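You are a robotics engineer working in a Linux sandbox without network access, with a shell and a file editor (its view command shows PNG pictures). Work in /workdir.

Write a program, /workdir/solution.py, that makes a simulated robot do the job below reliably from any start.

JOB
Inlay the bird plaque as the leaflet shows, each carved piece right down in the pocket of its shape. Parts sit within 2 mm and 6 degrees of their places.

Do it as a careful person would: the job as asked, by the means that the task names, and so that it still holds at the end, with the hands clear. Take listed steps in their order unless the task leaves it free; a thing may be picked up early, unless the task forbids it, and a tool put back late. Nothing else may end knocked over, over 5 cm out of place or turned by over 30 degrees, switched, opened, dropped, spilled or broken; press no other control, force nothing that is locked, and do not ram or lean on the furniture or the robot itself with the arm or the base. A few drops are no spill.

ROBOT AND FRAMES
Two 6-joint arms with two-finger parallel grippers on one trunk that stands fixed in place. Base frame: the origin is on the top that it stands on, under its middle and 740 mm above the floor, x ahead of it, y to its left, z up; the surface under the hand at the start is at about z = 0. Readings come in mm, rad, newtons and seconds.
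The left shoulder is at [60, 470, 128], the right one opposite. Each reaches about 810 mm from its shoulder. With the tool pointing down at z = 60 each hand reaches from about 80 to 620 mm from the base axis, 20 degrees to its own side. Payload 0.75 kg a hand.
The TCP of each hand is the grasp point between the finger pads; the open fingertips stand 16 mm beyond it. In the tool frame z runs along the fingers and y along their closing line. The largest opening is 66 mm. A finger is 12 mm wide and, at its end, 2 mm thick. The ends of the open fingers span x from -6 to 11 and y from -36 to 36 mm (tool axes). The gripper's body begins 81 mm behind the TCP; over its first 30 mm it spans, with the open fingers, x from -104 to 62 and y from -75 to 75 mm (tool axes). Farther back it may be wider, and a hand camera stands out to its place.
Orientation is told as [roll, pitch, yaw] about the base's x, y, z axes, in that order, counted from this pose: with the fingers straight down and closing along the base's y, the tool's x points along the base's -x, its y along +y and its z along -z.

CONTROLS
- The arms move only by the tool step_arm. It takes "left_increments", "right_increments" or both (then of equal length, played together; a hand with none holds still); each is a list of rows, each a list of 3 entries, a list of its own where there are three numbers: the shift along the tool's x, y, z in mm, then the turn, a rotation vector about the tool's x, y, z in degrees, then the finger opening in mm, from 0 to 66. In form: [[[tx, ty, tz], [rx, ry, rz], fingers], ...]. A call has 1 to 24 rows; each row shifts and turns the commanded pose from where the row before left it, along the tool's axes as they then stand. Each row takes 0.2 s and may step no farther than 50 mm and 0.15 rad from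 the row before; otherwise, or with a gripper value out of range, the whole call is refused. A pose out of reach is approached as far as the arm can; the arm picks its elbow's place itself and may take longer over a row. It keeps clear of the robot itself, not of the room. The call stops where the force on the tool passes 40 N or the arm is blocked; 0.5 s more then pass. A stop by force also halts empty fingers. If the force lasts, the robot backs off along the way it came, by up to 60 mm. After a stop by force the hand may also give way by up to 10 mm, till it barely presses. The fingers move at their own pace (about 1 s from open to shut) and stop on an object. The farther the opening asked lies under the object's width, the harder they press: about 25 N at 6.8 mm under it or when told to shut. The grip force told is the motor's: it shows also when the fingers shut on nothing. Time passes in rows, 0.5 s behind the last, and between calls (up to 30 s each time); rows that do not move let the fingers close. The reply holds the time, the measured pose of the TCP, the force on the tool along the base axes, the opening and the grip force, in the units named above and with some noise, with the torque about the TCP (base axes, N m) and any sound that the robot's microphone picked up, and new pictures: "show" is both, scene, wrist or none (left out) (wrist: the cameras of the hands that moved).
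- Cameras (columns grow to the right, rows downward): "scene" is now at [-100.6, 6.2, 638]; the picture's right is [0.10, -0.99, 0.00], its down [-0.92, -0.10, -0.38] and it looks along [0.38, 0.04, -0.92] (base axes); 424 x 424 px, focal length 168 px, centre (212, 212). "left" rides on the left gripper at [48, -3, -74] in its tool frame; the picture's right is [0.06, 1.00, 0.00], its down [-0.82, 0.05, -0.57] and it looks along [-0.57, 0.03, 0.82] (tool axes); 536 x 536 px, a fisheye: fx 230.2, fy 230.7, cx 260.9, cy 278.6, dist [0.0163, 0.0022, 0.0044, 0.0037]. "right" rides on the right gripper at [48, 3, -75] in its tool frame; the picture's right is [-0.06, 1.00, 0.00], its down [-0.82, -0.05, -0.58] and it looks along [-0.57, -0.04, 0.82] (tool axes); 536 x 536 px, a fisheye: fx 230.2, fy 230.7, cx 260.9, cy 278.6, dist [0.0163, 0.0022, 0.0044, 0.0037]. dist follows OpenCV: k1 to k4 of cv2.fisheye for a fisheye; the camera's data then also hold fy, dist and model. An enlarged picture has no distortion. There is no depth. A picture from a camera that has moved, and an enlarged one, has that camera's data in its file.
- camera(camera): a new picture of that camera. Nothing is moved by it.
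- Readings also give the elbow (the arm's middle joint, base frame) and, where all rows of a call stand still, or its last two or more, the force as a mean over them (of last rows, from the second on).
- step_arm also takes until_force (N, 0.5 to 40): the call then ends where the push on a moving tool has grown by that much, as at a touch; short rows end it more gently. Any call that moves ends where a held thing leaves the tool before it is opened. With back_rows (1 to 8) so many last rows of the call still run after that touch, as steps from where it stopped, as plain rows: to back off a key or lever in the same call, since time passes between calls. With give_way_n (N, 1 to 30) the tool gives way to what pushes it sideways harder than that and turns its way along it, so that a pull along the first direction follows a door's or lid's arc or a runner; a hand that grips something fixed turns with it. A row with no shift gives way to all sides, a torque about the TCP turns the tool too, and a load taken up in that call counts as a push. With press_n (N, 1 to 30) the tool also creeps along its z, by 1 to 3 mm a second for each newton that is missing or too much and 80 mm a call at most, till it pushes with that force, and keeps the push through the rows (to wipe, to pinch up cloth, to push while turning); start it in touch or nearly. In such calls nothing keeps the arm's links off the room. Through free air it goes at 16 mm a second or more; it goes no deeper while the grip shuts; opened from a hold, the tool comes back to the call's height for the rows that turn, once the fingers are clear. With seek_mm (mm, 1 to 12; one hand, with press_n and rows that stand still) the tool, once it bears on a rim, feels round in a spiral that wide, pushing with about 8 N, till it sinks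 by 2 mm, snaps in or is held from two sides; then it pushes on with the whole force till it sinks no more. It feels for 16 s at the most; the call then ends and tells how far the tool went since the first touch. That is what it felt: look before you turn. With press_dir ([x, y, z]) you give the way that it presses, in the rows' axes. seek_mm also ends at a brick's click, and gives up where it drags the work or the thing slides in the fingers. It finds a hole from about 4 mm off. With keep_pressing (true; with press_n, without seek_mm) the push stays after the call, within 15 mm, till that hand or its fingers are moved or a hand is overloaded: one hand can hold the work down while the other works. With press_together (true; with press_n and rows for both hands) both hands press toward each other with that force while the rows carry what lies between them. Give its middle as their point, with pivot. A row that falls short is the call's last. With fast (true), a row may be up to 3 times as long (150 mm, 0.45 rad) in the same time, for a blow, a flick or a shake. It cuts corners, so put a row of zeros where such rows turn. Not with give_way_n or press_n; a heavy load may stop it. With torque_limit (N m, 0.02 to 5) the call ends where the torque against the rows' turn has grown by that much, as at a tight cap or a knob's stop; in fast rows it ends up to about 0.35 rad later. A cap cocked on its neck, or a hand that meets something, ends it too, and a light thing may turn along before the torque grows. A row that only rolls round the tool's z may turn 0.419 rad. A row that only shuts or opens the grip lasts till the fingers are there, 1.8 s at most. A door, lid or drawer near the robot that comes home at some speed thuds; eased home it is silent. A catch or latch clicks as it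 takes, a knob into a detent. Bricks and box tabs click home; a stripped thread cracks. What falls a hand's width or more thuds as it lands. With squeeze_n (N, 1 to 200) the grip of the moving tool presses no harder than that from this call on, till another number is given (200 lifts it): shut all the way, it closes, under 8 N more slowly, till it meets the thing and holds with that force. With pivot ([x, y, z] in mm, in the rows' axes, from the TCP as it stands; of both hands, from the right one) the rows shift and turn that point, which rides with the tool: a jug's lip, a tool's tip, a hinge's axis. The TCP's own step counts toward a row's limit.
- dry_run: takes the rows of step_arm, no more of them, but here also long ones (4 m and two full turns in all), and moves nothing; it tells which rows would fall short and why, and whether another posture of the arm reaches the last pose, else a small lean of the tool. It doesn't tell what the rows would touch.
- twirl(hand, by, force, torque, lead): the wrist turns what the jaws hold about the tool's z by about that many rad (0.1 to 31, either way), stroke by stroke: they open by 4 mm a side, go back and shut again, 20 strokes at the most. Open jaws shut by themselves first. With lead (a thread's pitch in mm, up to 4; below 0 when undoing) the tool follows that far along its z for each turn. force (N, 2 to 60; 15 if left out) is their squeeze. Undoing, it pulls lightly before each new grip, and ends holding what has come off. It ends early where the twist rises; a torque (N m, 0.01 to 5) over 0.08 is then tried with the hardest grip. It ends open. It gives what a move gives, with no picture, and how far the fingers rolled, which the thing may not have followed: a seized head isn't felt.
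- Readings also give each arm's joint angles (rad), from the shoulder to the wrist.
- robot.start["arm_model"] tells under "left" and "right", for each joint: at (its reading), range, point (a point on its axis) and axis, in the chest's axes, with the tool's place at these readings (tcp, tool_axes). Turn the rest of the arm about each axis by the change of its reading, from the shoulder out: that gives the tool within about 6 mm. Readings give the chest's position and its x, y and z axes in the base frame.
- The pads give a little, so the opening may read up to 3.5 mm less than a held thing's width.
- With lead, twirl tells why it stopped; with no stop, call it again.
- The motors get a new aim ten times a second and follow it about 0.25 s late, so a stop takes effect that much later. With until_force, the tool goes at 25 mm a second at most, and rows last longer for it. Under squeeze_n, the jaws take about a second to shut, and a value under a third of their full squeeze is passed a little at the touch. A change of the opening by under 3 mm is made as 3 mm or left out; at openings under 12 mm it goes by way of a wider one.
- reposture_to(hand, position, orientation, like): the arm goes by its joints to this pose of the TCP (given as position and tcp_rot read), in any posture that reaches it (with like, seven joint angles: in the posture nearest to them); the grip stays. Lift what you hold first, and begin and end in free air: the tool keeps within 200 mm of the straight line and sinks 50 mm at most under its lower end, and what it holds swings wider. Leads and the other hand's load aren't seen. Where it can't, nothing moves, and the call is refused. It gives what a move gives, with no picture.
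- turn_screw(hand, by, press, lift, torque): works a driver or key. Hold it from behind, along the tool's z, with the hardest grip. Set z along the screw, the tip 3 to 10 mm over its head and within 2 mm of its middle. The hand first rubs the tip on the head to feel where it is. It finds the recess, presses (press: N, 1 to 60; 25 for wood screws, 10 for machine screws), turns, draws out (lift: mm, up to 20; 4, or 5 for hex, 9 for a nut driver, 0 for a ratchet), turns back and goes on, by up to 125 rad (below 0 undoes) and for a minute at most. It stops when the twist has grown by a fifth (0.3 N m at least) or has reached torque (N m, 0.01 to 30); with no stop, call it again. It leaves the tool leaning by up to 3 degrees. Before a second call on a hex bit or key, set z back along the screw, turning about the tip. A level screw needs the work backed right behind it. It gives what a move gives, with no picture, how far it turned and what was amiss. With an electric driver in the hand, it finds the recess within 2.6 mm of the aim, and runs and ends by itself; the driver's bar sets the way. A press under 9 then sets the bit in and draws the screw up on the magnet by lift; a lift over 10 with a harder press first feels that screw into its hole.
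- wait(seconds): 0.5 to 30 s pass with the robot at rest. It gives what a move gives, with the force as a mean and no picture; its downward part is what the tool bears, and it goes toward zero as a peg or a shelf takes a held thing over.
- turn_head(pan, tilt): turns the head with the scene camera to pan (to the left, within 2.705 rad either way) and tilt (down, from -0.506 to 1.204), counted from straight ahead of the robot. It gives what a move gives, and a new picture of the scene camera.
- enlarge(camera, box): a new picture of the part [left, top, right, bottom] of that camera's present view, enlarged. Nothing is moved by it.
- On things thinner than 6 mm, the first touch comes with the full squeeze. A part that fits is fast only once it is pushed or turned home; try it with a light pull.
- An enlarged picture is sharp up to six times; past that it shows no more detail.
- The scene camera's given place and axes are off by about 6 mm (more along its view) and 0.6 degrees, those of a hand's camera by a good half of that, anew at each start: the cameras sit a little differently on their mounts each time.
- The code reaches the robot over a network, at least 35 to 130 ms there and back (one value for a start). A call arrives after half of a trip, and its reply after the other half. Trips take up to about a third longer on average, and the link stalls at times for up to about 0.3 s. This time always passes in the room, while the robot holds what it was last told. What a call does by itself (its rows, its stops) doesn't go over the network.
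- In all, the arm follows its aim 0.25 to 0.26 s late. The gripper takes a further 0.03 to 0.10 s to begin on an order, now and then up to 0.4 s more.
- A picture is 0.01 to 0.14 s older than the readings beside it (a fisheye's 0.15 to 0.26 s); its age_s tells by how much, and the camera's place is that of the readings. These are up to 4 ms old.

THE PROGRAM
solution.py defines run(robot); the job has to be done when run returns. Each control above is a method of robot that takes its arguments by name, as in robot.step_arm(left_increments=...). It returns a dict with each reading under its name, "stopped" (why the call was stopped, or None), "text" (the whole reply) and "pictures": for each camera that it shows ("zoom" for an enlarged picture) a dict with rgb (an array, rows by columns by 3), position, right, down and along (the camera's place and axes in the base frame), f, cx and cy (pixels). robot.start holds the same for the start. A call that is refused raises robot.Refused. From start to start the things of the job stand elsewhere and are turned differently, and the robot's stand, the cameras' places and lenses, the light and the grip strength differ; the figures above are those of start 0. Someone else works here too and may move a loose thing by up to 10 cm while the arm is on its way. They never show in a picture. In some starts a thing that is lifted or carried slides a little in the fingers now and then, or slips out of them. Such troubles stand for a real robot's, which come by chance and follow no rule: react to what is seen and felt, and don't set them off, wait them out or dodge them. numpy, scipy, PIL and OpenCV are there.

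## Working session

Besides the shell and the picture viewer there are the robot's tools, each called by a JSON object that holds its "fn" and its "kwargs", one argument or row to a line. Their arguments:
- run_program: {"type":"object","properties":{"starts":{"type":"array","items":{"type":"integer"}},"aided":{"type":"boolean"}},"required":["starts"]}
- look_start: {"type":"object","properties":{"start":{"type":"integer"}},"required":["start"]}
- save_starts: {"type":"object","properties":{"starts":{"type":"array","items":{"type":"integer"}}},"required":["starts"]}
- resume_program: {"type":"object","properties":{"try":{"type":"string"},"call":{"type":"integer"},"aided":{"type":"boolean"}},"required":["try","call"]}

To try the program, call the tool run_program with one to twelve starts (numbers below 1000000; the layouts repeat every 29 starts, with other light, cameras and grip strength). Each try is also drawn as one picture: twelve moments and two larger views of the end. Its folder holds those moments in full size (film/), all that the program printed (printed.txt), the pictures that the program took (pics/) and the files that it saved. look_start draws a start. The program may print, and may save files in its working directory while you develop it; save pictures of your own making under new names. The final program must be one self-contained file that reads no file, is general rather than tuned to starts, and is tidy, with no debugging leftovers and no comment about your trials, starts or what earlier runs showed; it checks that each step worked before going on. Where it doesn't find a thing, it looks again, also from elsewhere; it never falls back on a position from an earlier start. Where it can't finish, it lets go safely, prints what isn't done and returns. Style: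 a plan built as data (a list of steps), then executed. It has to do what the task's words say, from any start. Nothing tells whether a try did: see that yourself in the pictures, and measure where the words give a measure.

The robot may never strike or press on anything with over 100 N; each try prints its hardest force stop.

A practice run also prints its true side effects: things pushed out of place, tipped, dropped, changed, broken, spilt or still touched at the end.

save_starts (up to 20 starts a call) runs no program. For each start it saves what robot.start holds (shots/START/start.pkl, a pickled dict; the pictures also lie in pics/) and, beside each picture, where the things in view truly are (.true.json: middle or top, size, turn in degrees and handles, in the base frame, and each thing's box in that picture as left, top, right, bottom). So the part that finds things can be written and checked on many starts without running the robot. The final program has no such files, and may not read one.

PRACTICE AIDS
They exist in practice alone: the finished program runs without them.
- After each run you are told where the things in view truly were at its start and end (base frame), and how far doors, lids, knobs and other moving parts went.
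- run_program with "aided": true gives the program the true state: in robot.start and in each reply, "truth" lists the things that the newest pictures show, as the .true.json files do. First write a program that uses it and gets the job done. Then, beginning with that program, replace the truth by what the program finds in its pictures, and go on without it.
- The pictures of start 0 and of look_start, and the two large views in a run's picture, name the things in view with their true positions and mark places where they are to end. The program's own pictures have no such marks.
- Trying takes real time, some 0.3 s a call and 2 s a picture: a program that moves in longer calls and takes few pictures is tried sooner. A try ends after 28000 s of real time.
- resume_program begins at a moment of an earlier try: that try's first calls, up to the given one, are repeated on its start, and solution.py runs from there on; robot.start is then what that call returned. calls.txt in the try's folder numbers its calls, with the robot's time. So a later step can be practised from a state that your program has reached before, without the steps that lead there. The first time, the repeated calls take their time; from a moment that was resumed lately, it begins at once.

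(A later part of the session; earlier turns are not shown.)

View /workdir/pics/m.png

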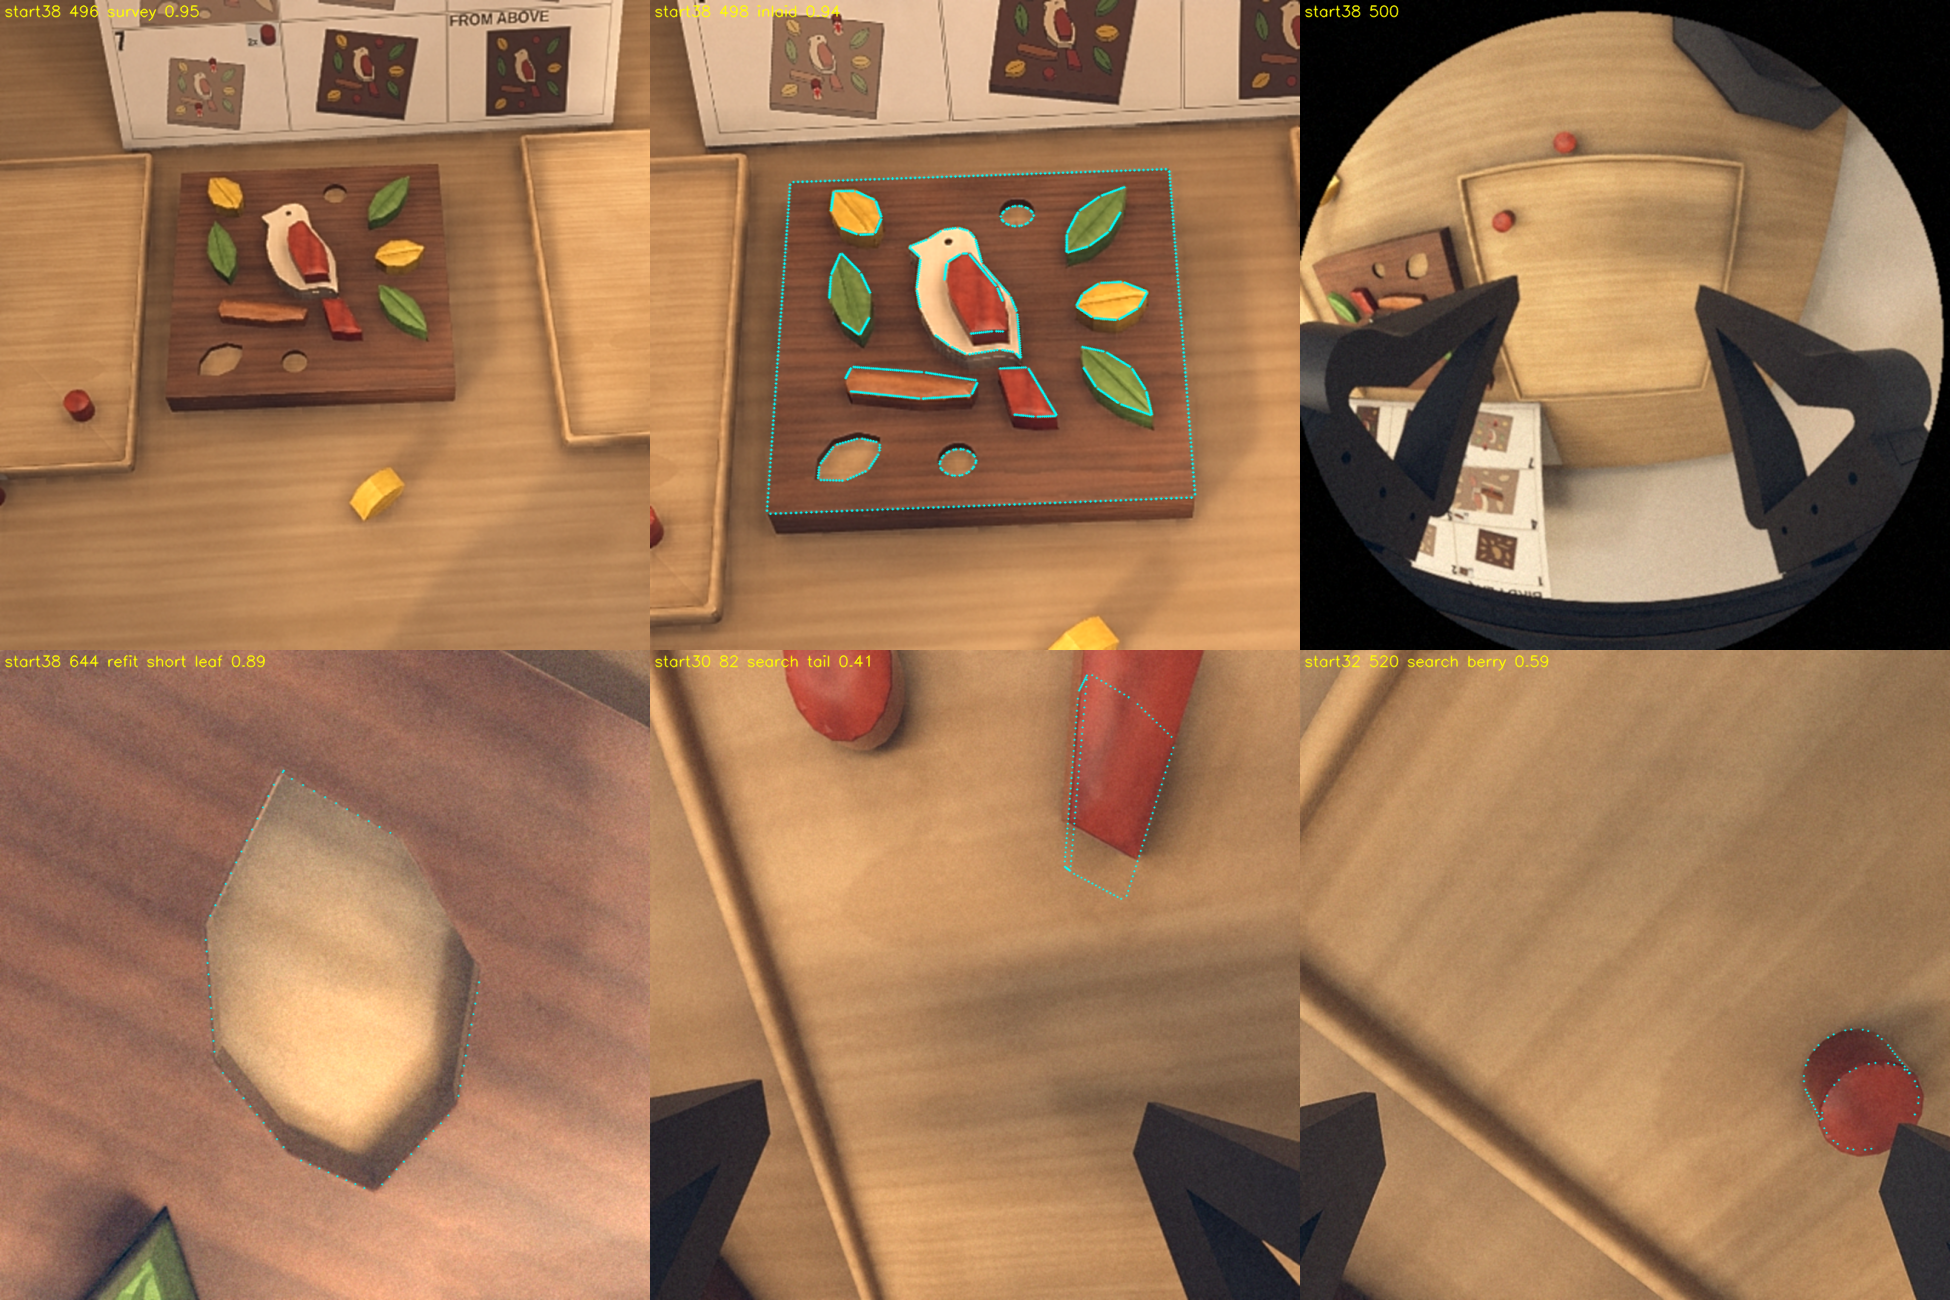

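```bash
cd /workdir && wc -l src/* && cat src/a_geometry.py src/b_shapes.py
```

```text
  107 src/a_geometry.py
  276 src/b_shapes.py
  266 src/c_vision.py
  177 src/d_arms.py
  140 src/e_table.py
  134 src/f_planning.py
  241 src/g_skills.py
  178 src/h_job.py
 1519 total
import functools
import itertools
from collections import Counter
from dataclasses import dataclass

import cv2
import numpy as np
from numpy.lib.stride_tricks import sliding_window_view
from scipy.ndimage import map_coordinates, maximum_filter, median_filter
from scipy.spatial.transform import Rotation

# ----------------------------------------------------------------------------- geometry
# Lengths are in mm and angles in rad. A pose is a 4 x 4 matrix.

inv = np.linalg.inv
norm = np.linalg.norm
DEG = np.pi / 180


def pose(shift=(0, 0, 0), turn=(0, 0, 0)):
    """The pose with this origin and this rotation vector."""
    matrix = np.eye(4)
    matrix[:3, :3] = cv2.Rodrigues(np.array(turn, float))[0]
    matrix[:3, 3] = shift
    return matrix


def flat_pose(x, y, z, yaw):
    return pose((x, y, z), (0, 0, yaw))


def turn_of(matrix):
    return Rotation.from_matrix(matrix[:3, :3]).as_rotvec()


def yaw_of(matrix):
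    return np.arctan2(matrix[1, 0] - matrix[0, 1], matrix[0, 0] + matrix[1, 1])


def tilt_of(matrix):
    return np.arccos(np.clip(matrix[2, 2], -1, 1))


def carry(matrix, points):
    return np.asarray(points, float) @ matrix[:3, :3].T + matrix[:3, 3]


def raised(matrix, height):
    return pose((0, 0, height)) @ matrix


def between(start, end, share):
    return pose(share * (end[:3, 3] - start[:3, 3])) @ start @ pose(turn=share * turn_of(inv(start) @ end))


def apart(first, second, radius=30):
    """How far a thing of this radius moves from one pose to the other."""
    return np.hypot(norm(first[:3, 3] - second[:3, 3]), radius * norm(turn_of(inv(first) @ second)))


def wrap(angle):
    return (angle + np.pi) % (2 * np.pi) - np.pi


def unit(vectors):
    return vectors / (norm(vectors, axis=-1, keepdims=True) + 1e-12)


def at_height(points, z):
    return np.column_stack([points, np.broadcast_to(z, len(points))])


def inward_normals(polygon):
    sides = unit(np.roll(polygon, -1, 0) - polygon)
    return np.column_stack([-sides[:, 1], sides[:, 0]])


def inset(polygon, margin):
    """An anticlockwise polygon with every side moved inward by the margin."""
    after = inward_normals(polygon)
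    before = np.roll(after, 1, 0)
    return polygon + margin * (after + before) / (1 + (after * before).sum(1))[:, None]


def depth_inside(polygon, points):
    """How far each point lies inside the polygon (below zero: outside)."""
    sides = np.roll(polygon, -1, 0) - polygon
    offsets = points[:, None, :2] - polygon
    share = np.clip((offsets * sides).sum(2) / (sides ** 2).sum(1), 0, 1)
    distance = norm(offsets - share[..., None] * sides, axis=2).min(1)
    spans = (offsets[..., 1] >= 0) != (offsets[..., 1] >= sides[:, 1])
    left = (sides[:, 0] * offsets[..., 1] - sides[:, 1] * offsets[..., 0] > 0) == (sides[:, 1] > 0)
    return np.where((spans & left).sum(1) % 2 == 1, distance, -distance)


def along_sides(polygon, spacing, trim=0.6):
    """Points spread along a polygon's sides, clear of the corners, and the side of each."""
    points, sides = [], []
    for index, (start, end) in enumerate(zip(polygon, np.roll(polygon, -1, 0))):
        length = norm(end - start)
        count = max(1, round((length - 2 * trim) / spacing))
        reach = trim + (np.arange(count) + 0.5) / count * (length - 2 * trim)
        points.append(start + np.outer(reach / length, end - start))
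        sides += [index] * count
    return np.vstack(points), np.array(sides)


# ----------------------------------------------------------------------------- the kit's shapes

CLEARANCE = 0.46
POCKET_DEPTH = 5.55

POCKET_OUTLINES = {
    "body": [(-29.92, 32.54), (-23.21, 24.58), (-24.97, 4.55), (-22.72, -8.25), (-15.51, -24.92),
             (-7.15, -32.75), (1.64, -38.50), (18.37, -36.13), (25.84, -38.06), (29.53, -43.66),
             (27.99, -12.62), (24.52, -1.73), (10.12, 19.72), (6.53, 36.67), (3.23, 41.91), (-3.19, 44.57),
             (-11.54, 43.45), (-19.04, 37.62)],
    "wing": [(-2.64, 27.37), (-6.95, 27.33), (-14.63, 21.52), (-15.70, 9.49), (-13.17, -1.27), (-2.56, -24.38),
             (10.21, -23.16), (16.18, -23.70), (15.26, -4.68), (12.08, 4.97)],
    "tail": [(-13.80, 15.89), (-6.54, -12.72), (5.11, -14.61), (16.30, -14.56), (1.88, 15.96)],
    "branch": [(-28.64, 11.65), (-31.90, 3.53), (-29.61, -3.23), (6.85, -9.42), (32.29, -8.59), (35.83, 0.28),
               (8.36, 6.59)],
    "long leaf": [(29.23, -0.25), (15.27, 7.71), (-0.08, 11.26), (-16.26, 7.50), (-27.34, -0.39),
                  (-16.64, -7.83), (-2.22, -10.92), (12.76, -8.33)],
    "short leaf": [(20.07, 0.73), (8.85, 10.41), (-3.35, 12.71), (-13.64, 7.97), (-19.08, 0.73),
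                   (-12.13, -8.80), (0.06, -13.32), (12.58, -8.50)],
    "berry": [(9.61 * np.cos(k * np.pi / 8), 9.61 * np.sin(k * np.pi / 8)) for k in range(16)],
}
# Each piece's carved top: how far it lies within the pocket's outline, and the height at which its
# edge shows on the far side and on the near side.
TOPS = {"body": (0.51, 19.56, 19.81), "wing": (0.48, 16.87, 17.01), "tail": (0.33, 17.90, 18.21),
        "branch": (0.40, 17.35, 16.45), "long leaf": (0.37, 17.01, 17.28), "short leaf": (0.29, 16.84, 16.92),
        "berry": (0.38, 16.79, 17.11)}
# Colours against the table's wood, as logarithms of red over green, blue over green, and green.
RED, WALNUT = (0.52, 0.15, -0.72), (0.2, 0.1, -0.6)
TINTS = {"body": (-0.07, 0.14, 0.19), "wing": RED, "tail": RED, "berry": RED, "branch": (0.24, -0.09, -0.41),
         "long leaf": (-0.35, -0.28, -0.25), "short leaf": (0.0, -0.45, 0.06)}
# Weights of red, green and blue that rise from walnut to pale wood, even in shade, and from black to any colour.
PALER, BRIGHTER = np.array([-2.6, 5.0, -1.2]), np.array([0, 1.7, 0])
PLAQUE_HALF, PLAQUE_HEIGHT = 105.0, 24.0
TRAY_FLOOR = 6.3

# name: (kind of piece, x, y, yaw in degrees), from the plaque's middle, the bird's head toward +y
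POCKETS = {
    "body": ("body", -7.53, 13.47, 0.0),
    "wing": ("wing", 0.37, 4.77, 0.0),
    "tail": ("tail", 22.78, -48.04, 0.0),
    "branch": ("branch", -36.39, -39.39, 0.0),
    "left long leaf": ("long leaf", -67.19, 17.79, 102.94),
    "upper long leaf": ("long leaf", 62.34, 61.27, 52.90),
    "lower long leaf": ("long leaf", 69.23, -42.20, -52.17),
    "upper short leaf": ("short leaf", -66.10, 72.52, 126.59),
    "right short leaf": ("short leaf", 68.55, 7.86, 11.61),
    "lower short leaf": ("short leaf", -66.57, -74.13, -143.31),
    "upper berry": ("berry", 19.97, 77.91, 0.0),
    "lower berry": ("berry", -12.01, -77.99, 0.0),
}


def kind_of(pocket):
    return POCKETS[pocket][0]


def seat(pocket):
    """The pose of the seated piece in the plaque's frame; the wing's pocket is in the body."""
    _, x, y, yaw = POCKETS[pocket]
    z = PLAQUE_HEIGHT - POCKET_DEPTH
    if pocket == "wing":
        z += TOPS["body"][1] - POCKET_DEPTH
    return flat_pose(x, y, z, yaw * DEG)


def pocket_outline(pocket):
    return carry(seat(pocket), at_height(np.array(POCKET_OUTLINES[kind_of(pocket)]), 0))[:, :2]


@dataclass
class Edges:
    """Points on a model's edges, with the edges' directions.

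    rise weighs red, green and blue so that their sum rises toward the left of the direction;
    it is zero where any change of colour will do.
    """
    points: np.ndarray
    directions: np.ndarray
    rise: np.ndarray

    @staticmethod
    def around(polygon, z, spacing, rise=(0, 0, 0)):
        points, sides = along_sides(polygon, spacing)
        directions = unit(np.roll(polygon, -1, 0) - polygon)[sides]
        return Edges(at_height(points, z), at_height(directions, 0), np.tile(rise, (len(points), 1)))

    @staticmethod
    def line(start, end, count, rise=(0, 0, 0)):
        points = np.linspace(start, end, count + 2)[1:-1]
        return Edges(points, np.tile(unit(end - start), (count, 1)), np.tile(rise, (count, 1)))

    @staticmethod
    def join(parts):
        return Edges(*(np.concatenate(column) for column in
                       zip(*((e.points, e.directions, e.rise) for e in parts))))

    def __getitem__(self, keep):
        return Edges(self.points[keep], self.directions[keep], self.rise[keep])

    def __len__(self):
        return len(self.points)

    def moved(self, matrix):
        return Edges(carry(matrix, self.points), self.directions @ matrix[:3, :3].T, self.rise)

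    def inward(self, distance):
        """The points of an outline's edges, moved this far into it."""
        return self.points + distance * np.cross((0, 0, 1), self.directions)

    def facing(self, eye):
        """Above zero where the eye is on the outer side of an outline's edge."""
        sight = unit(eye - self.points)
        return sight[:, 0] * self.directions[:, 1] - sight[:, 1] * self.directions[:, 0]


def sight_at(points, eye, z):
    """Where the lines from the eye through the points cross the height z."""
    return points + (eye - points) * ((z - points[:, 2]) / (eye[2] - points[:, 2]))[:, None]


class Piece:
    """A carved piece: an upright prism whose frame lies in the middle of its underside."""

    def __init__(self, kind):
        self.kind = kind
        margin, self.height, near_height = TOPS[kind]
        self.outline = inset(np.array(POCKET_OUTLINES[kind]), CLEARANCE)
        self.radius = norm(self.outline, axis=1).max()
        self.middle = np.array([0, 0, self.height / 2])
        self.corners = at_height(self.outline, 0)
        spacing = 1.5 if kind == "body" else 1.0
        top = inset(np.array(POCKET_OUTLINES[kind]), margin)
        self.far, self.near = Edges.around(top, self.height, spacing), Edges.around(top, near_height, spacing)
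        self.foot = Edges.around(self.outline, 0, spacing)
        self.marks = self.foot[:0]
        if kind == "body":
            wing = pocket_outline("wing") - seat("body")[:2, 3]
            self.marks = Edges.around(wing, self.height, spacing)

    def top(self, eye, least=0.07):
        """The top's edges, but for those that run close beside the foot's."""
        return Edges.join([self.far[self.far.facing(eye) < 0.015], self.near[self.near.facing(eye) > least]])

    def edges(self, eye):
        """The edges that show from the eye, which is given in the piece's frame."""
        parts = [self.top(eye), self.marks]
        walls = [self.foot[self.foot.facing(eye) > 0.012]]
        facing = -(inward_normals(self.outline) * unit(eye - self.corners)[:, :2]).sum(1)
        for corner, this, last in zip(self.corners, facing, np.roll(facing, 1)):
            if this * last < 0 and max(this, last) > 0.05:
                walls.append(Edges.line(corner, corner + (0, 0, self.height), 10))
        walls = Edges.join(walls)
        parts.append(walls[depth_inside(self.outline, sight_at(walls.points, eye, self.height)) < -0.15])
        return Edges.join(parts)

    def hides(self, points, eye, margin=1.0):
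        """Which points lie behind or within the piece as seen from the eye (all in its frame)."""
        hidden = np.zeros(len(points), bool)
        near = norm(np.cross(points - self.middle, unit(eye - points)), axis=1) < self.radius + 12 + margin
        for z in np.linspace(0, self.height, 5):
            test = near & (points[:, 2] < z + 1)
            hidden[test] |= depth_inside(self.outline, sight_at(points[test], eye, z)) > -margin
        return hidden


PIECES = {kind: Piece(kind) for kind in POCKET_OUTLINES}


class Plaque:
    """The dark plaque with its pale pocket floors; its frame lies in the middle of its underside.

    filled gives the pose of the piece in each pocket that has one; doubtful names those
    of them whose piece has yet to be seen right down.
    """

    outline = PLAQUE_HALF * np.array([(-1, -1), (1, -1), (1, 1), (-1, 1)], float)
    middle = np.array([0, 0, PLAQUE_HEIGHT])
    height = PLAQUE_HEIGHT
    radius = 150.0

    def __init__(self):
        self.filled, self.doubtful = {}, set()
        self.far = Edges.around(self.outline, PLAQUE_HEIGHT, 2.5, -PALER)
        self.near = Edges.around(self.outline, PLAQUE_HEIGHT, 2.5, BRIGHTER)
        self.outlines = {name: pocket_outline(name) for name in POCKETS if name != "wing"}
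        self.rims = {name: Edges.around(outline, PLAQUE_HEIGHT, 1.5, PALER)
                     for name, outline in self.outlines.items()}

    @property
    def inlaid(self):
        return {name: frame for name, frame in self.filled.items() if name not in self.doubtful}

    def empty(self, pocket):
        """Notes that this pocket has no piece; the wing's pocket goes with the body."""
        for name in (pocket, "wing") if pocket == "body" else (pocket,):
            self.filled.pop(name, None)
            self.doubtful.discard(name)

    def edges(self, eye):
        """The border, the rims of the pale floors and the tops of inlaid pieces, as far as they show."""
        floor = PLAQUE_HEIGHT - POCKET_DEPTH
        parts = [self.far[self.far.facing(eye) < 0], self.near[self.near.facing(eye) > 0.04]]
        for name, rim in self.rims.items():
            if name not in self.filled:
                near = rim[rim.facing(eye) >= 0]
                far = rim[rim.facing(eye) < 0].moved(pose((0, 0, -POCKET_DEPTH)))
                for edges, z in ((near, floor), (far, PLAQUE_HEIGHT)):
                    parts.append(edges[depth_inside(self.outlines[name], sight_at(edges.inward(1), eye, z)) > 0.8])
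        edges = Edges.join(parts)
        parts = [edges[~self.hides(edges.points, eye)]]
        for name, frame in self.inlaid.items():
            top = PIECES[kind_of(name)].top(carry(inv(frame), eye), 0.2).moved(frame)
            parts.append(top[~self.hides(top.points, eye, but=name)])
        return Edges.join(parts)

    def hides(self, points, eye, but=None):
        """Which points lie behind inlaid pieces."""
        hidden = np.zeros(len(points), bool)
        for name, frame in self.filled.items():
            if name != but:
                into = inv(frame)
                hidden |= PIECES[kind_of(name)].hides(carry(into, points), carry(into, eye), 1.5)
        return hidden

    def cover(self, pocket, frame):
        """Tells which points of a pocket's piece are sunk or behind others, with the plaque at this pose.

        The pose and the points are in a camera's frame.
        """
        into, rim = inv(frame), seat(pocket)[2, 3] + POCKET_DEPTH + 0.7
        return lambda points: (carry(into, points)[:, 2] < rim) | self.hides(carry(into, points), into[:3, 3], pocket)

    def place_of(self, pocket):
        """Where a piece belongs; the wing goes by where the body has come to lie."""
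        return self.filled["body"] @ inv(seat("body")) @ seat("wing") if pocket == "wing" else seat(pocket)


class Tray:
    """A shallow wooden tray, known by its rim."""

    outline = np.array([(-145, -130), (145, -130), (145, 130), (-145, 130)], float)
    height = 15.0
    radius = 195.0
    middle = np.array([0, 0, height])
    rim = Edges.around(inset(outline, 2.5), height - 3, 6.0)

    def edges(self, eye):
        return self.rim


class Fingers:
    """The fingertips as the hand's camera sees them, in the tool's frame."""

    TIP = np.array([3.4, 0.0, 16.6])
    PROFILE = np.array([(14.7, 10.3, -10), (8.45, 1.9, 16.6), (8.45, 0.3, 16.6), (-1.6, 0.3, 16.6), (-9.4, 0.3, -30)])
    KNUCKLE = np.array([21.5, 0.0, -37.5])
    middle = TIP

    def __init__(self, opening):
        self.opening = opening
        self.profiles = {side: (self.PROFILE + (0, opening / 2, 0)) * (1, side, 1) for side in (1, -1)}

    def edges(self, eye):
        return Edges.join([Edges.line(start, end, count, -side * BRIGHTER) for side, profile in self.profiles.items()
                           for start, end, count in zip(profile, profile[1:], (20, 2, 10, 24))])

    def hides(self, points, eye, margin=1.0):
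        sights = unit(points - eye)
        by_knuckles = sights @ np.cross((0, 1, 0), self.KNUCKLE - eye) < 0
        hidden = np.zeros(len(points), bool)
        for side, profile in self.profiles.items():
            normals = side * unit(np.cross(profile[:-1] - eye, profile[1:] - eye))
            outer, _, end, inner = (sights @ normals.T < margin / norm(self.TIP - eye)).T
            hidden |= (points[:, 1] * side > self.opening / 2 + 0.5) & (outer | by_knuckles) & end & inner
        return hidden
```

```bash
cd /workdir && cat src/c_vision.py src/d_arms.py
```

```text
# ----------------------------------------------------------------------------- seeing

CHROMA = (2.5, 1.5, 1.0)
CONVINCING = 0.82


class View:
    """A picture with its camera: a pinhole, or a fisheye when it has distortion terms."""

    def __init__(self, picture):
        self.rgb = picture["rgb"]
        self.size = self.rgb.shape[0]
        left, _, right = np.linalg.svd(np.column_stack([picture[k] for k in ("right", "down", "along")]))
        self.pose = pose(picture["position"])
        self.pose[:3, :3] = left @ right
        self.focal = np.array([picture["f"], picture.get("fy", picture["f"])], float)
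        self.centre = np.array([picture["cx"], picture["cy"]]) - 0.5
        self.dist = picture.get("dist")

    def _stretch(self, angle):
        return 1 + angle ** 2 * np.polyval(self.dist[::-1], angle ** 2)

    def project(self, points):
        """Pixels of points given in the camera's frame."""
        if self.dist is None:
            return points[..., :2] / np.maximum(points[..., 2:], 1e-3) * self.focal + self.centre
        spread = np.hypot(points[..., 0], points[..., 1]) + 1e-9
        angle = np.arctan2(spread, points[..., 2])
        return points[..., :2] * (angle * self._stretch(angle) / spread)[..., None] * self.focal + self.centre

    def normals(self, edges):
        """Unit steps in the picture to the left of the edges."""
        tangents = unit(self.project(edges.points + 0.05 * edges.directions) - self.project(edges.points))
        return tangents[:, ::-1] * (1, -1)

    def box(self, point, half):
        """The square of pixels that takes in this many mm round a point in the camera's frame."""
        depth = point[2] if self.dist is None else norm(point)
        reach = int(np.clip(half * self.focal[0] / depth, self.size / 12 + 1, self.size / 3))
        column, row = np.clip(self.project(point), reach, self.size - reach).astype(int).tolist()
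        return [column - reach, row - reach, column + reach, row + reach]

    def shows(self, pixels, margin=3):
        inside = ((pixels > margin) & (pixels < self.size - 1 - margin)).all(-1)
        if self.dist is not None:
            inside &= norm(pixels - self.centre, axis=-1) < 0.49 * self.size - margin
        return inside

    def smooth(self):
        return cv2.GaussianBlur(self.rgb.astype(np.float32), (0, 0), 0.6 if self.dist is not None else 0.9)

    def sample(self, pixels):
        return np.stack([map_coordinates(self.smooth[..., k], [pixels[..., 1], pixels[..., 0]],
                                         order=1, mode="nearest") for k in range(3)], -1)


@dataclass
class Fit:
    """A model's pose in the camera's frame, and how well the picture bears it out."""
    pose: np.ndarray
    support: float
    count: int


def measure_edges(view, edges, reach):
    """Looks across each edge (camera frame) for a step in the picture, up to reach pixels away.

    Gives their normals in the picture, the pixels of the best steps and the weight that each deserves.
    """
    pixels = view.project(edges.points)
    normals = view.normals(edges)
    tangents = normals[:, ::-1] * (-1, 1)
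    step = 0.5 if reach < 8 else 1.0
    offsets = np.arange(-reach - step, reach + 1.5 * step, step)
    lines = pixels[:, None] + offsets[:, None] * normals[:, None]
    colours = sum(view.sample(lines + side * tangents[:, None]) for side in (-1, 0, 1)) / 3
    slope = np.gradient(colours, step, axis=1)
    level = colours.mean(1) + 25
    signed = (slope * (edges.rise * level.mean(1, keepdims=True) / level)[:, None]).sum(2)
    strength = np.where(edges.rise.any(1)[:, None], signed, norm(slope, axis=2))
    before, here, after = strength[:, :-2], strength[:, 1:-1], strength[:, 2:]
    contrast = here / (colours[:, 1:-1].mean(2) + 25)
    merit = np.where((here >= before) & (here > after), np.sqrt(np.maximum(contrast, 0)), 0)
    best = (merit * np.exp(-0.7 * (offsets[1:-1] / reach) ** 2)).argmax(1)
    before, here, after, merit = (a[np.arange(len(best)), best] for a in (before, here, after, merit))
    shift = offsets[1:-1][best] + step * 0.5 * (before - after) / np.minimum(before - 2 * here + after, -1e-6)
    weights = np.clip((merit ** 2 - 0.015) / 0.035, 0, 1)
    return normals, pixels + np.clip(shift, -reach - 1, reach + 1)[:, None] * normals, weights


def shown_edges(view, model, frame, hidden):
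    """The model's edges (camera frame) that are in view, and the share of a vote that each point has."""
    edges = model.edges(inv(frame)[:3, 3]).moved(frame)
    edges = edges[view.shows(view.project(edges.points)) & (edges.points[:, 2] > 5)]
    if hidden is not None:
        edges = edges[~hidden(edges.points)]
    if len(edges) < 12:
        return edges[:0], np.zeros(0)
    gaps = norm(np.diff(view.project(edges.points), axis=0), axis=1)
    return edges, np.clip(np.minimum(np.append(gaps, gaps[-1]), np.append(gaps[0], gaps)) / 3, 0, 1)


def judge(view, model, frame, hidden=None):
    """How many of the model's edges are the clearest ones near their places in the view."""
    edges, votes = shown_edges(view, model, frame, hidden)
    if not len(edges):
        return Fit(frame, 0.0, 0)
    _, targets, weights = measure_edges(view, edges, 4.0)
    agreeing = votes[(norm(targets - view.project(edges.points), axis=1) < 1.1) & (weights > 0.15)].sum()
    return Fit(frame, agreeing / votes.sum(), int(agreeing))


def fit_edges(view, model, start, reaches, trust, hidden=None):
    """Moves a model from its start pose (camera frame) until its edges lie on those in the view.

    reaches: how far to search in each round, in mm at the model.
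    trust: how far the start may be off, in shift and in turn, or for each of the model's six axes.
    hidden: tells which points (camera frame) something else covers.
    """
    stiffness = np.diag(1 / np.square(np.repeat(trust, 6 // len(trust))))
    noise = 0.375 if view.dist is not None else 0.675
    centre = pose(model.middle)
    current = start @ centre
    for reach in reaches:
        edges, votes = shown_edges(view, model, current @ inv(centre), hidden)
        if not len(edges):
            break
        pixels = max(reach * view.focal[0] / norm(current[:3, 3]), 2.0)
        normals, targets, weights = measure_edges(view, edges, pixels)
        points = carry(inv(current), edges.points)
        for softness in (0.6, 0.4, 0.25, 0.2):
            placed = carry(current, points)
            here = view.project(placed)
            errors = ((here - targets) * normals).sum(1)
            slide = np.column_stack([((view.project(placed + 0.01 * axis) - here) * normals).sum(1) / 0.01
                                     for axis in current[:3, :3].T])
            jacobian = np.hstack([slide, np.cross(points, slide)])
            scale = max(softness * pixels, noise)
            weight = votes * weights / (1 + (errors / scale) ** 2) ** 2 / (3 * scale ** 2)
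            away = inv(start @ centre) @ current
            hessian = stiffness + jacobian.T @ (jacobian * weight[:, None])
            gradient = stiffness @ np.concatenate([away[:3, 3], turn_of(away)]) + jacobian.T @ (weight * errors)
            change = -np.linalg.solve(hessian, gradient)
            current = current @ pose(change[:3], change[3:])
    return judge(view, model, current @ inv(centre), hidden)


def best_fit(view, model, starts, reaches, trust, hidden=None, enough=1.0):
    """The best of the fits from these starts (base frame). It ends at one with enough support."""
    best = None
    for start in starts:
        fit = fit_edges(view, model, inv(view.pose) @ start, reaches, trust, hidden)
        if best is None or fit.support > best.support + 0.01:
            best = fit
        if best.support > enough:
            break
    return best


def improve(view, model, fit, reaches, trust, hidden):
    """A fit that does not convince is tried again from all round it."""
    if fit.support > CONVINCING:
        return fit
    steps = [pose(sign * reaches[0] * axis) for axis in np.eye(3) for sign in (1, -1)]
    steps += [flat_pose(0, 0, 0, sign * reaches[0] / model.radius) for sign in (1, -1)]
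    other = best_fit(view, model, [view.pose @ fit.pose @ step for step in steps], reaches, trust, hidden, CONVINCING)
    return other if other.support > fit.support + 0.03 else fit


class Overhead:
    """A square of a level plane as a view shows it, redrawn as seen from straight above."""

    def __init__(self, view, centre, half, cell, hidden=None):
        self.eye, self.cell = view.pose[:3, 3], cell
        count = 2 * int(half / cell) + 1
        self.corner = np.array(centre, float) - cell * (count // 2) * np.array([1, 1, 0])
        cells = np.stack(np.meshgrid(np.arange(count), np.arange(count)), -1).reshape(-1, 2)
        points = carry(inv(view.pose), self.place(cells))
        pixels = view.project(points)
        seen = view.shows(pixels) & (points[:, 2] > 0)
        if hidden is not None:
            seen &= ~hidden(points)
        self.seen = seen.reshape(count, count)
        blur = 0.4 * cell * view.focal[0] / norm(self.eye - centre)
        picture = cv2.GaussianBlur(view.rgb.astype(np.float32), (0, 0), max(blur, 0.3))
        picture = cv2.remap(picture, pixels.reshape(count, count, 2).astype(np.float32), None, cv2.INTER_LINEAR)
        red, green, blue = np.log(5 + picture).transpose(2, 0, 1)
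        self.colour = np.dstack([red - green, blue - green, green])

    def place(self, cells):
        return self.corner + at_height(np.atleast_2d(cells) * self.cell, 0)

    def ridges(self):
        """For each of eight directions, how clear an edge runs that way at each cell."""
        weighted = self.colour * np.float32(CHROMA)
        along_x, along_y = (cv2.Sobel(weighted, -1, *order) / 8 for order in ((1, 0), (0, 1)))
        inner = cv2.erode(self.seen.astype(np.uint8), np.ones((3, 3), np.uint8)) > 0
        maps = []
        for angle in np.arange(8) * np.pi / 8:
            across = norm(along_y * np.cos(angle) - along_x * np.sin(angle), axis=2)
            along = norm(along_x * np.cos(angle) + along_y * np.sin(angle), axis=2)
            clear = np.maximum(across - along, 0)
            clear = clear / (clear + 0.04)
            clear[~inner] = clear[inner].mean() if inner.any() else 0
            maps.append(cv2.GaussianBlur(clear.astype(np.float32), (0, 0), 0.9))
        return np.array(maps)

    def spots(self, tint, radius, count):
        """The likeliest patches of this colour, on wood or on walnut, as (likeness, middle)."""
        if not self.seen.any():
            return []
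        colour = np.where(self.seen[..., None], self.colour, np.median(self.colour[self.seen], 0))
        coarse = max(1, round(8 / self.cell))
        ground = median_filter(colour[::coarse, ::coarse], (15, 15, 1), mode="reflect")
        contrast = colour - cv2.resize(ground, colour.shape[:2])
        likeness = np.maximum(resemblance(contrast, tint), 0.8 * resemblance(contrast, np.subtract(tint, WALNUT)))
        likeness = cv2.GaussianBlur(likeness.astype(np.float32), (0, 0), 0.4 * radius / self.cell)
        peaks = np.argwhere((likeness == maximum_filter(likeness, int(radius / self.cell) | 1)) & (likeness > 0.2))
        peaks = peaks[np.argsort(-likeness[tuple(peaks.T)])[:count]]
        return [(likeness[tuple(peak)], self.place(peak[::-1])[0]) for peak in peaks]

    def match(self, model, centre, span, yaws, scales=(1,)):
        """The model's best upright pose at each yaw near the centre, best first, as (score, pose)."""
        reach = int(span / self.cell)
        pad = reach + int(1.5 * model.radius / self.cell) + 20
        windows = sliding_window_view(np.pad(self.ridges, ((0, 0), (pad, pad), (pad, pad))),
                                      (2 * reach + 1, 2 * reach + 1), (1, 2))
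        middle = np.round((centre[:2] - self.corner[:2]) / self.cell)
        top = self.place(middle)[0]
        results = []
        for yaw in yaws:
            frame = flat_pose(*top[:2], top[2] - model.height, yaw)
            edges = model.edges(carry(inv(frame), self.eye)).moved(frame)
            edges = edges[::max(1, len(edges) // 150)]
            flat = sight_at(edges.points, self.eye, top[2]) - top
            heading = sight_at(edges.points + edges.directions, self.eye, top[2]) - top - flat
            way = np.round(np.arctan2(heading[:, 1], heading[:, 0]) * 8 / np.pi).astype(int) % 8
            best = (-1,)
            for scale in scales:
                cells = np.round(middle + scale * flat[:, :2] / self.cell).astype(int) + pad - reach
                cells = np.clip(cells, 0, windows.shape[1] - 1)
                scores = windows[way, cells[:, 1], cells[:, 0]].mean(0)
                if scores.max() > best[0]:
                    shift = np.array(np.unravel_index(scores.argmax(), scores.shape))[::-1] - reach
                    best = scores.max(), self.eye + (self.place(middle + shift)[0] - self.eye) / scale
            results.append((best[0], flat_pose(*best[1][:2], best[1][2] - model.height, yaw)))
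        return sorted(results, key=lambda result: -result[0])


def resemblance(contrast, tint):
    """From 0 to 1: how well colour contrasts agree with the one expected. Brightness counts least."""
    weights = np.array([1, 1, 0.4])
    tint = np.asarray(tint) * weights
    return np.exp(-(norm(contrast * weights - tint, axis=-1) / (0.5 * norm(tint) + 0.02)) ** 2)


def distinct(matches, count):
    """The poses of the best matches whose yaws differ clearly."""
    kept = []
    for score, frame in matches:
        if score > 0.75 * matches[0][0] and all(abs(wrap(yaw_of(frame) - yaw_of(k))) > 25 * DEG for k in kept):
            kept.append(frame)
    return kept[:count]

# ----------------------------------------------------------------------------- the arms

SIDES = {"left": 1, "right": -1}
TOOL_DOWN = pose(turn=(0, np.pi, 0))
SHOULDER = np.array([60.0, 470.0, 128.0])
UPPER_ARM, FOREARM, WRIST = 305.94, 300.0, 200.0
WIDEST = 66.0
# How far each joint's aim has to lead, at the least, before friction lets the joint follow.
SLACK = np.array([0.0035, 0.010, 0.008, 0.002, 0.0025, 0.005])


def shoulder_of(side):
    return SHOULDER * (1, SIDES[side], 1)


def joints_of(side, tool):
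    """Heading, lean of the upper arm, bend of the elbow, and the wrist's roll, pitch and twist."""
    wrist = tool[:3, 3] - WRIST * tool[:3, 2] - shoulder_of(side)
    span = min(norm(wrist), UPPER_ARM + FOREARM)
    heading = np.arctan2(wrist[1], wrist[0])
    rise = np.arctan2(norm(wrist[:2]), wrist[2])
    upper = rise - np.arccos(np.clip((UPPER_ARM ** 2 + span ** 2 - FOREARM ** 2) / (2 * UPPER_ARM * span), -1, 1))
    fore = rise + np.arccos(np.clip((FOREARM ** 2 + span ** 2 - UPPER_ARM ** 2) / (2 * FOREARM * span), -1, 1))
    hand = (pose(turn=(0, -fore, 0)) @ pose(turn=(0, 0, -heading)) @ tool)[:3, :3]
    return np.array([heading, upper, fore - upper, np.arctan2(hand[1, 2], hand[0, 2]),
                     np.arccos(np.clip(hand[2, 2], -1, 1)), np.arctan2(hand[2, 1], -hand[2, 0])])


def tool_of(side, joints):
    heading, upper, bend, roll, pitch, twist = joints
    return (pose(shoulder_of(side), (0, 0, heading)) @ pose(turn=(0, upper, 0))
            @ pose((0, 0, UPPER_ARM), (0, bend, 0)) @ pose((0, 0, FOREARM), (0, 0, roll))
            @ pose(turn=(0, pitch, 0)) @ pose((0, 0, WRIST), (0, 0, twist)))


def glide(start, end, stride):
    """Poses along a straight line, the start left out, that are small enough steps for a row."""
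    turn = turn_of(inv(start) @ end)
    count = max(1, int(np.ceil(max(norm(end[:3, 3] - start[:3, 3]) / stride, norm(turn) / 0.12))))
    return [between(start, end, step / count) for step in range(1, count + 1)]


def swing(side, start, end, stride):
    """Poses from start to end that follow the joints, while the height changes evenly."""
    first, last = joints_of(side, start), joints_of(side, end)
    poses = [start]
    for share in np.linspace(0, 1, 13)[1:]:
        tool = tool_of(side, first + share * (last - first))
        tool[2, 3] = start[2, 3] + share * (end[2, 3] - start[2, 3])
        poses.append(tool)
    lengths = np.cumsum([0] + [max(norm(a[:3, 3] - b[:3, 3]) / stride, norm(turn_of(inv(a) @ b)) / 0.12)
                               for a, b in zip(poses, poses[1:])])
    count = max(1, int(np.ceil(lengths[-1])))
    path = []
    for place in np.interp(np.arange(1, count + 1) / count * lengths[-1], lengths, np.arange(13)):
        index = min(int(place), 11)
        path.append(between(poses[index], poses[index + 1], place - index))
    return path


class Hand:
    """One arm: what it was last told, what it reads, and its camera."""

    def __init__(self, robot, side):
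        self.robot, self.side = robot, side
        self.note(robot.start)
        self.aim = self.tool
        self.opening = WIDEST
        self.lens = View(robot.start["pictures"][side])
        self.camera = self.told_camera = inv(self.tool) @ self.lens.pose
        self.lead = np.zeros(6)
        self.held = None
        self.parked = False

    def note(self, reply):
        self.reply = reply
        self.tool = pose(reply[self.side + "_position"])
        self.tool[:3, :3] = (Rotation.from_euler("xyz", reply[self.side + "_tcp_rot"]).as_matrix()
                             @ TOOL_DOWN[:3, :3])
        self.width = reply[self.side + "_gripper_width"]

    def play(self, aims, opening=None):
        """Leads the tool through these poses, one to a row. Tells whether nothing stopped it."""
        if opening is not None:
            self.opening = float(np.clip(opening, 0, WIDEST))
        self.parked = False
        before = joints_of(self.side, self.tool)
        lead = joints_of(self.side, self.aim) - before - self.lead
        for first in range(0, len(aims), 24):
            path = [self.aim] + aims[first:first + 24]
            steps = [inv(start) @ end for start, end in zip(path, path[1:])]
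            rows = [[step[:3, 3].tolist(), (turn_of(step) / DEG).tolist(), self.opening] for step in steps]
            self.note(self.robot.step_arm(**{self.side + "_increments": rows}))
            self.aim = path[-1]
            if self.reply["stopped"]:
                print("STOP", self.side, self.reply["stopped"], np.round((self.aim - self.tool)[:3, 3])) #dbg
                self.aim, self.lead = self.tool, np.zeros(6)
                return False
            if norm(self.aim[:3, 3] - self.tool[:3, 3]) > 35:
                print("STOP lag", self.side, np.round((self.aim - self.tool)[:3, 3])) #dbg
                return False
        after = joints_of(self.side, self.tool)
        self.lead = np.clip(joints_of(self.side, self.aim) - after - lead, -SLACK, SLACK)
        return True

    def travel(self, goal, height, opening=None):
        """Rises to the height, swings over the goal and comes down to it."""
        up, over = (raised(tool, max(0, height - tool[2, 3])) for tool in (self.aim, goal))
        path = glide(self.aim, up, 20) + swing(self.side, up, over, 35) + glide(over, goal, 20)
        return self.play(path + [goal], opening)

    def shift(self, height, opening=None):
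        """Moves straight up by this much, or down."""
        goal = raised(self.aim, height)
        return self.play(glide(self.aim, goal, 10) + [goal], opening)

    def park(self):
        """Goes up and aside, out of the scene camera's view and the other hand's way."""
        sign = SIDES[self.side]
        self.shift(max(0, 70 - self.tool[2, 3]))
        for _ in range(2):
            if self.travel(flat_pose(340, 330 * sign, 270, -0.4 * sign) @ TOOL_DOWN, 130, WIDEST):
                break
            self.aim = self.tool
        self.parked = True

    def nudge(self, goal, opening=None):
        """One correction of the reading toward the goal, with each joint's slack taken up."""
        need = joints_of(self.side, goal) - joints_of(self.side, self.tool)
        slack = (np.sign(need) * SLACK - self.lead) * np.clip(np.abs(need) / 0.001 - 0.5, 0, 1)
        aim = tool_of(self.side, joints_of(self.side, self.aim) + 0.85 * need + slack)
        return self.play(glide(self.aim, aim, 8) + [aim], opening)

    def settle(self, goal, tolerance, tries=5, opening=None):
        """Brings the reading to the goal. Tells whether nothing stopped the arm."""
        for _ in range(tries):
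            if not self.nudge(goal, opening):
                return False
            if apart(self.tool, goal) < tolerance:
                break
        return True

    def look(self, point=None, half=None):
        """A picture from this hand: the whole of it, or a square round a point in the base frame.

        The view's pose is the camera's as the fingertips have shown it to sit on the hand.
        """
        if point is None:
            picture = self.robot.camera(camera=self.side)["pictures"][self.side]
        else:
            box = self.lens.box(carry(inv(self.tool @ self.camera), point), half)
            picture = self.robot.enlarge(camera=self.side, box=box)["pictures"]["zoom"]
        view = View(picture)
        view.pose = self.tool @ self.camera
        return view

    def covers(self, points):
        """Which points (camera frame) lie behind the fingers."""
        return Fingers(self.width).hides(carry(self.camera, points), self.camera[:3, 3])

    def calibrate(self):
        """Finds how the camera sits on the hand from where it sees the fingertips. Tells whether it did."""
        fingers = Fingers(self.width)
        view = self.look(carry(self.tool, (3, 0, 10)), 50)
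        edges = fingers.edges(None).moved(inv(self.told_camera))
        outward = 4 * view.normals(edges) * np.sign(edges.rise[:, 1:2])
        shifts = np.array(list(itertools.product(range(-9, 10), range(-9, 10), np.arange(-15, 16, 2.5))))
        pixels = np.round(view.project(edges.points + shifts[:, None])[None] + [[outward], [-outward]]).astype(int)
        pixels = np.clip(pixels, 0, view.size - 1)
        beside, within = np.log(view.smooth[..., 0] + 10)[pixels[..., 1], pixels[..., 0]]
        best = shifts[np.clip(beside - within, 0, 0.4).mean(1).argmax()]
        fit = fit_edges(view, fingers, pose(best) @ inv(self.told_camera), (2, 1, 0.6), (3, 0.004))
        print("calibrate", self.side, round(fit.support, 2), np.round((inv(fit.pose) - self.told_camera)[:3, 3], 1)) #dbg
        if fit.support > 0.6:
            self.camera = inv(fit.pose)
        return fit.support > 0.6
```

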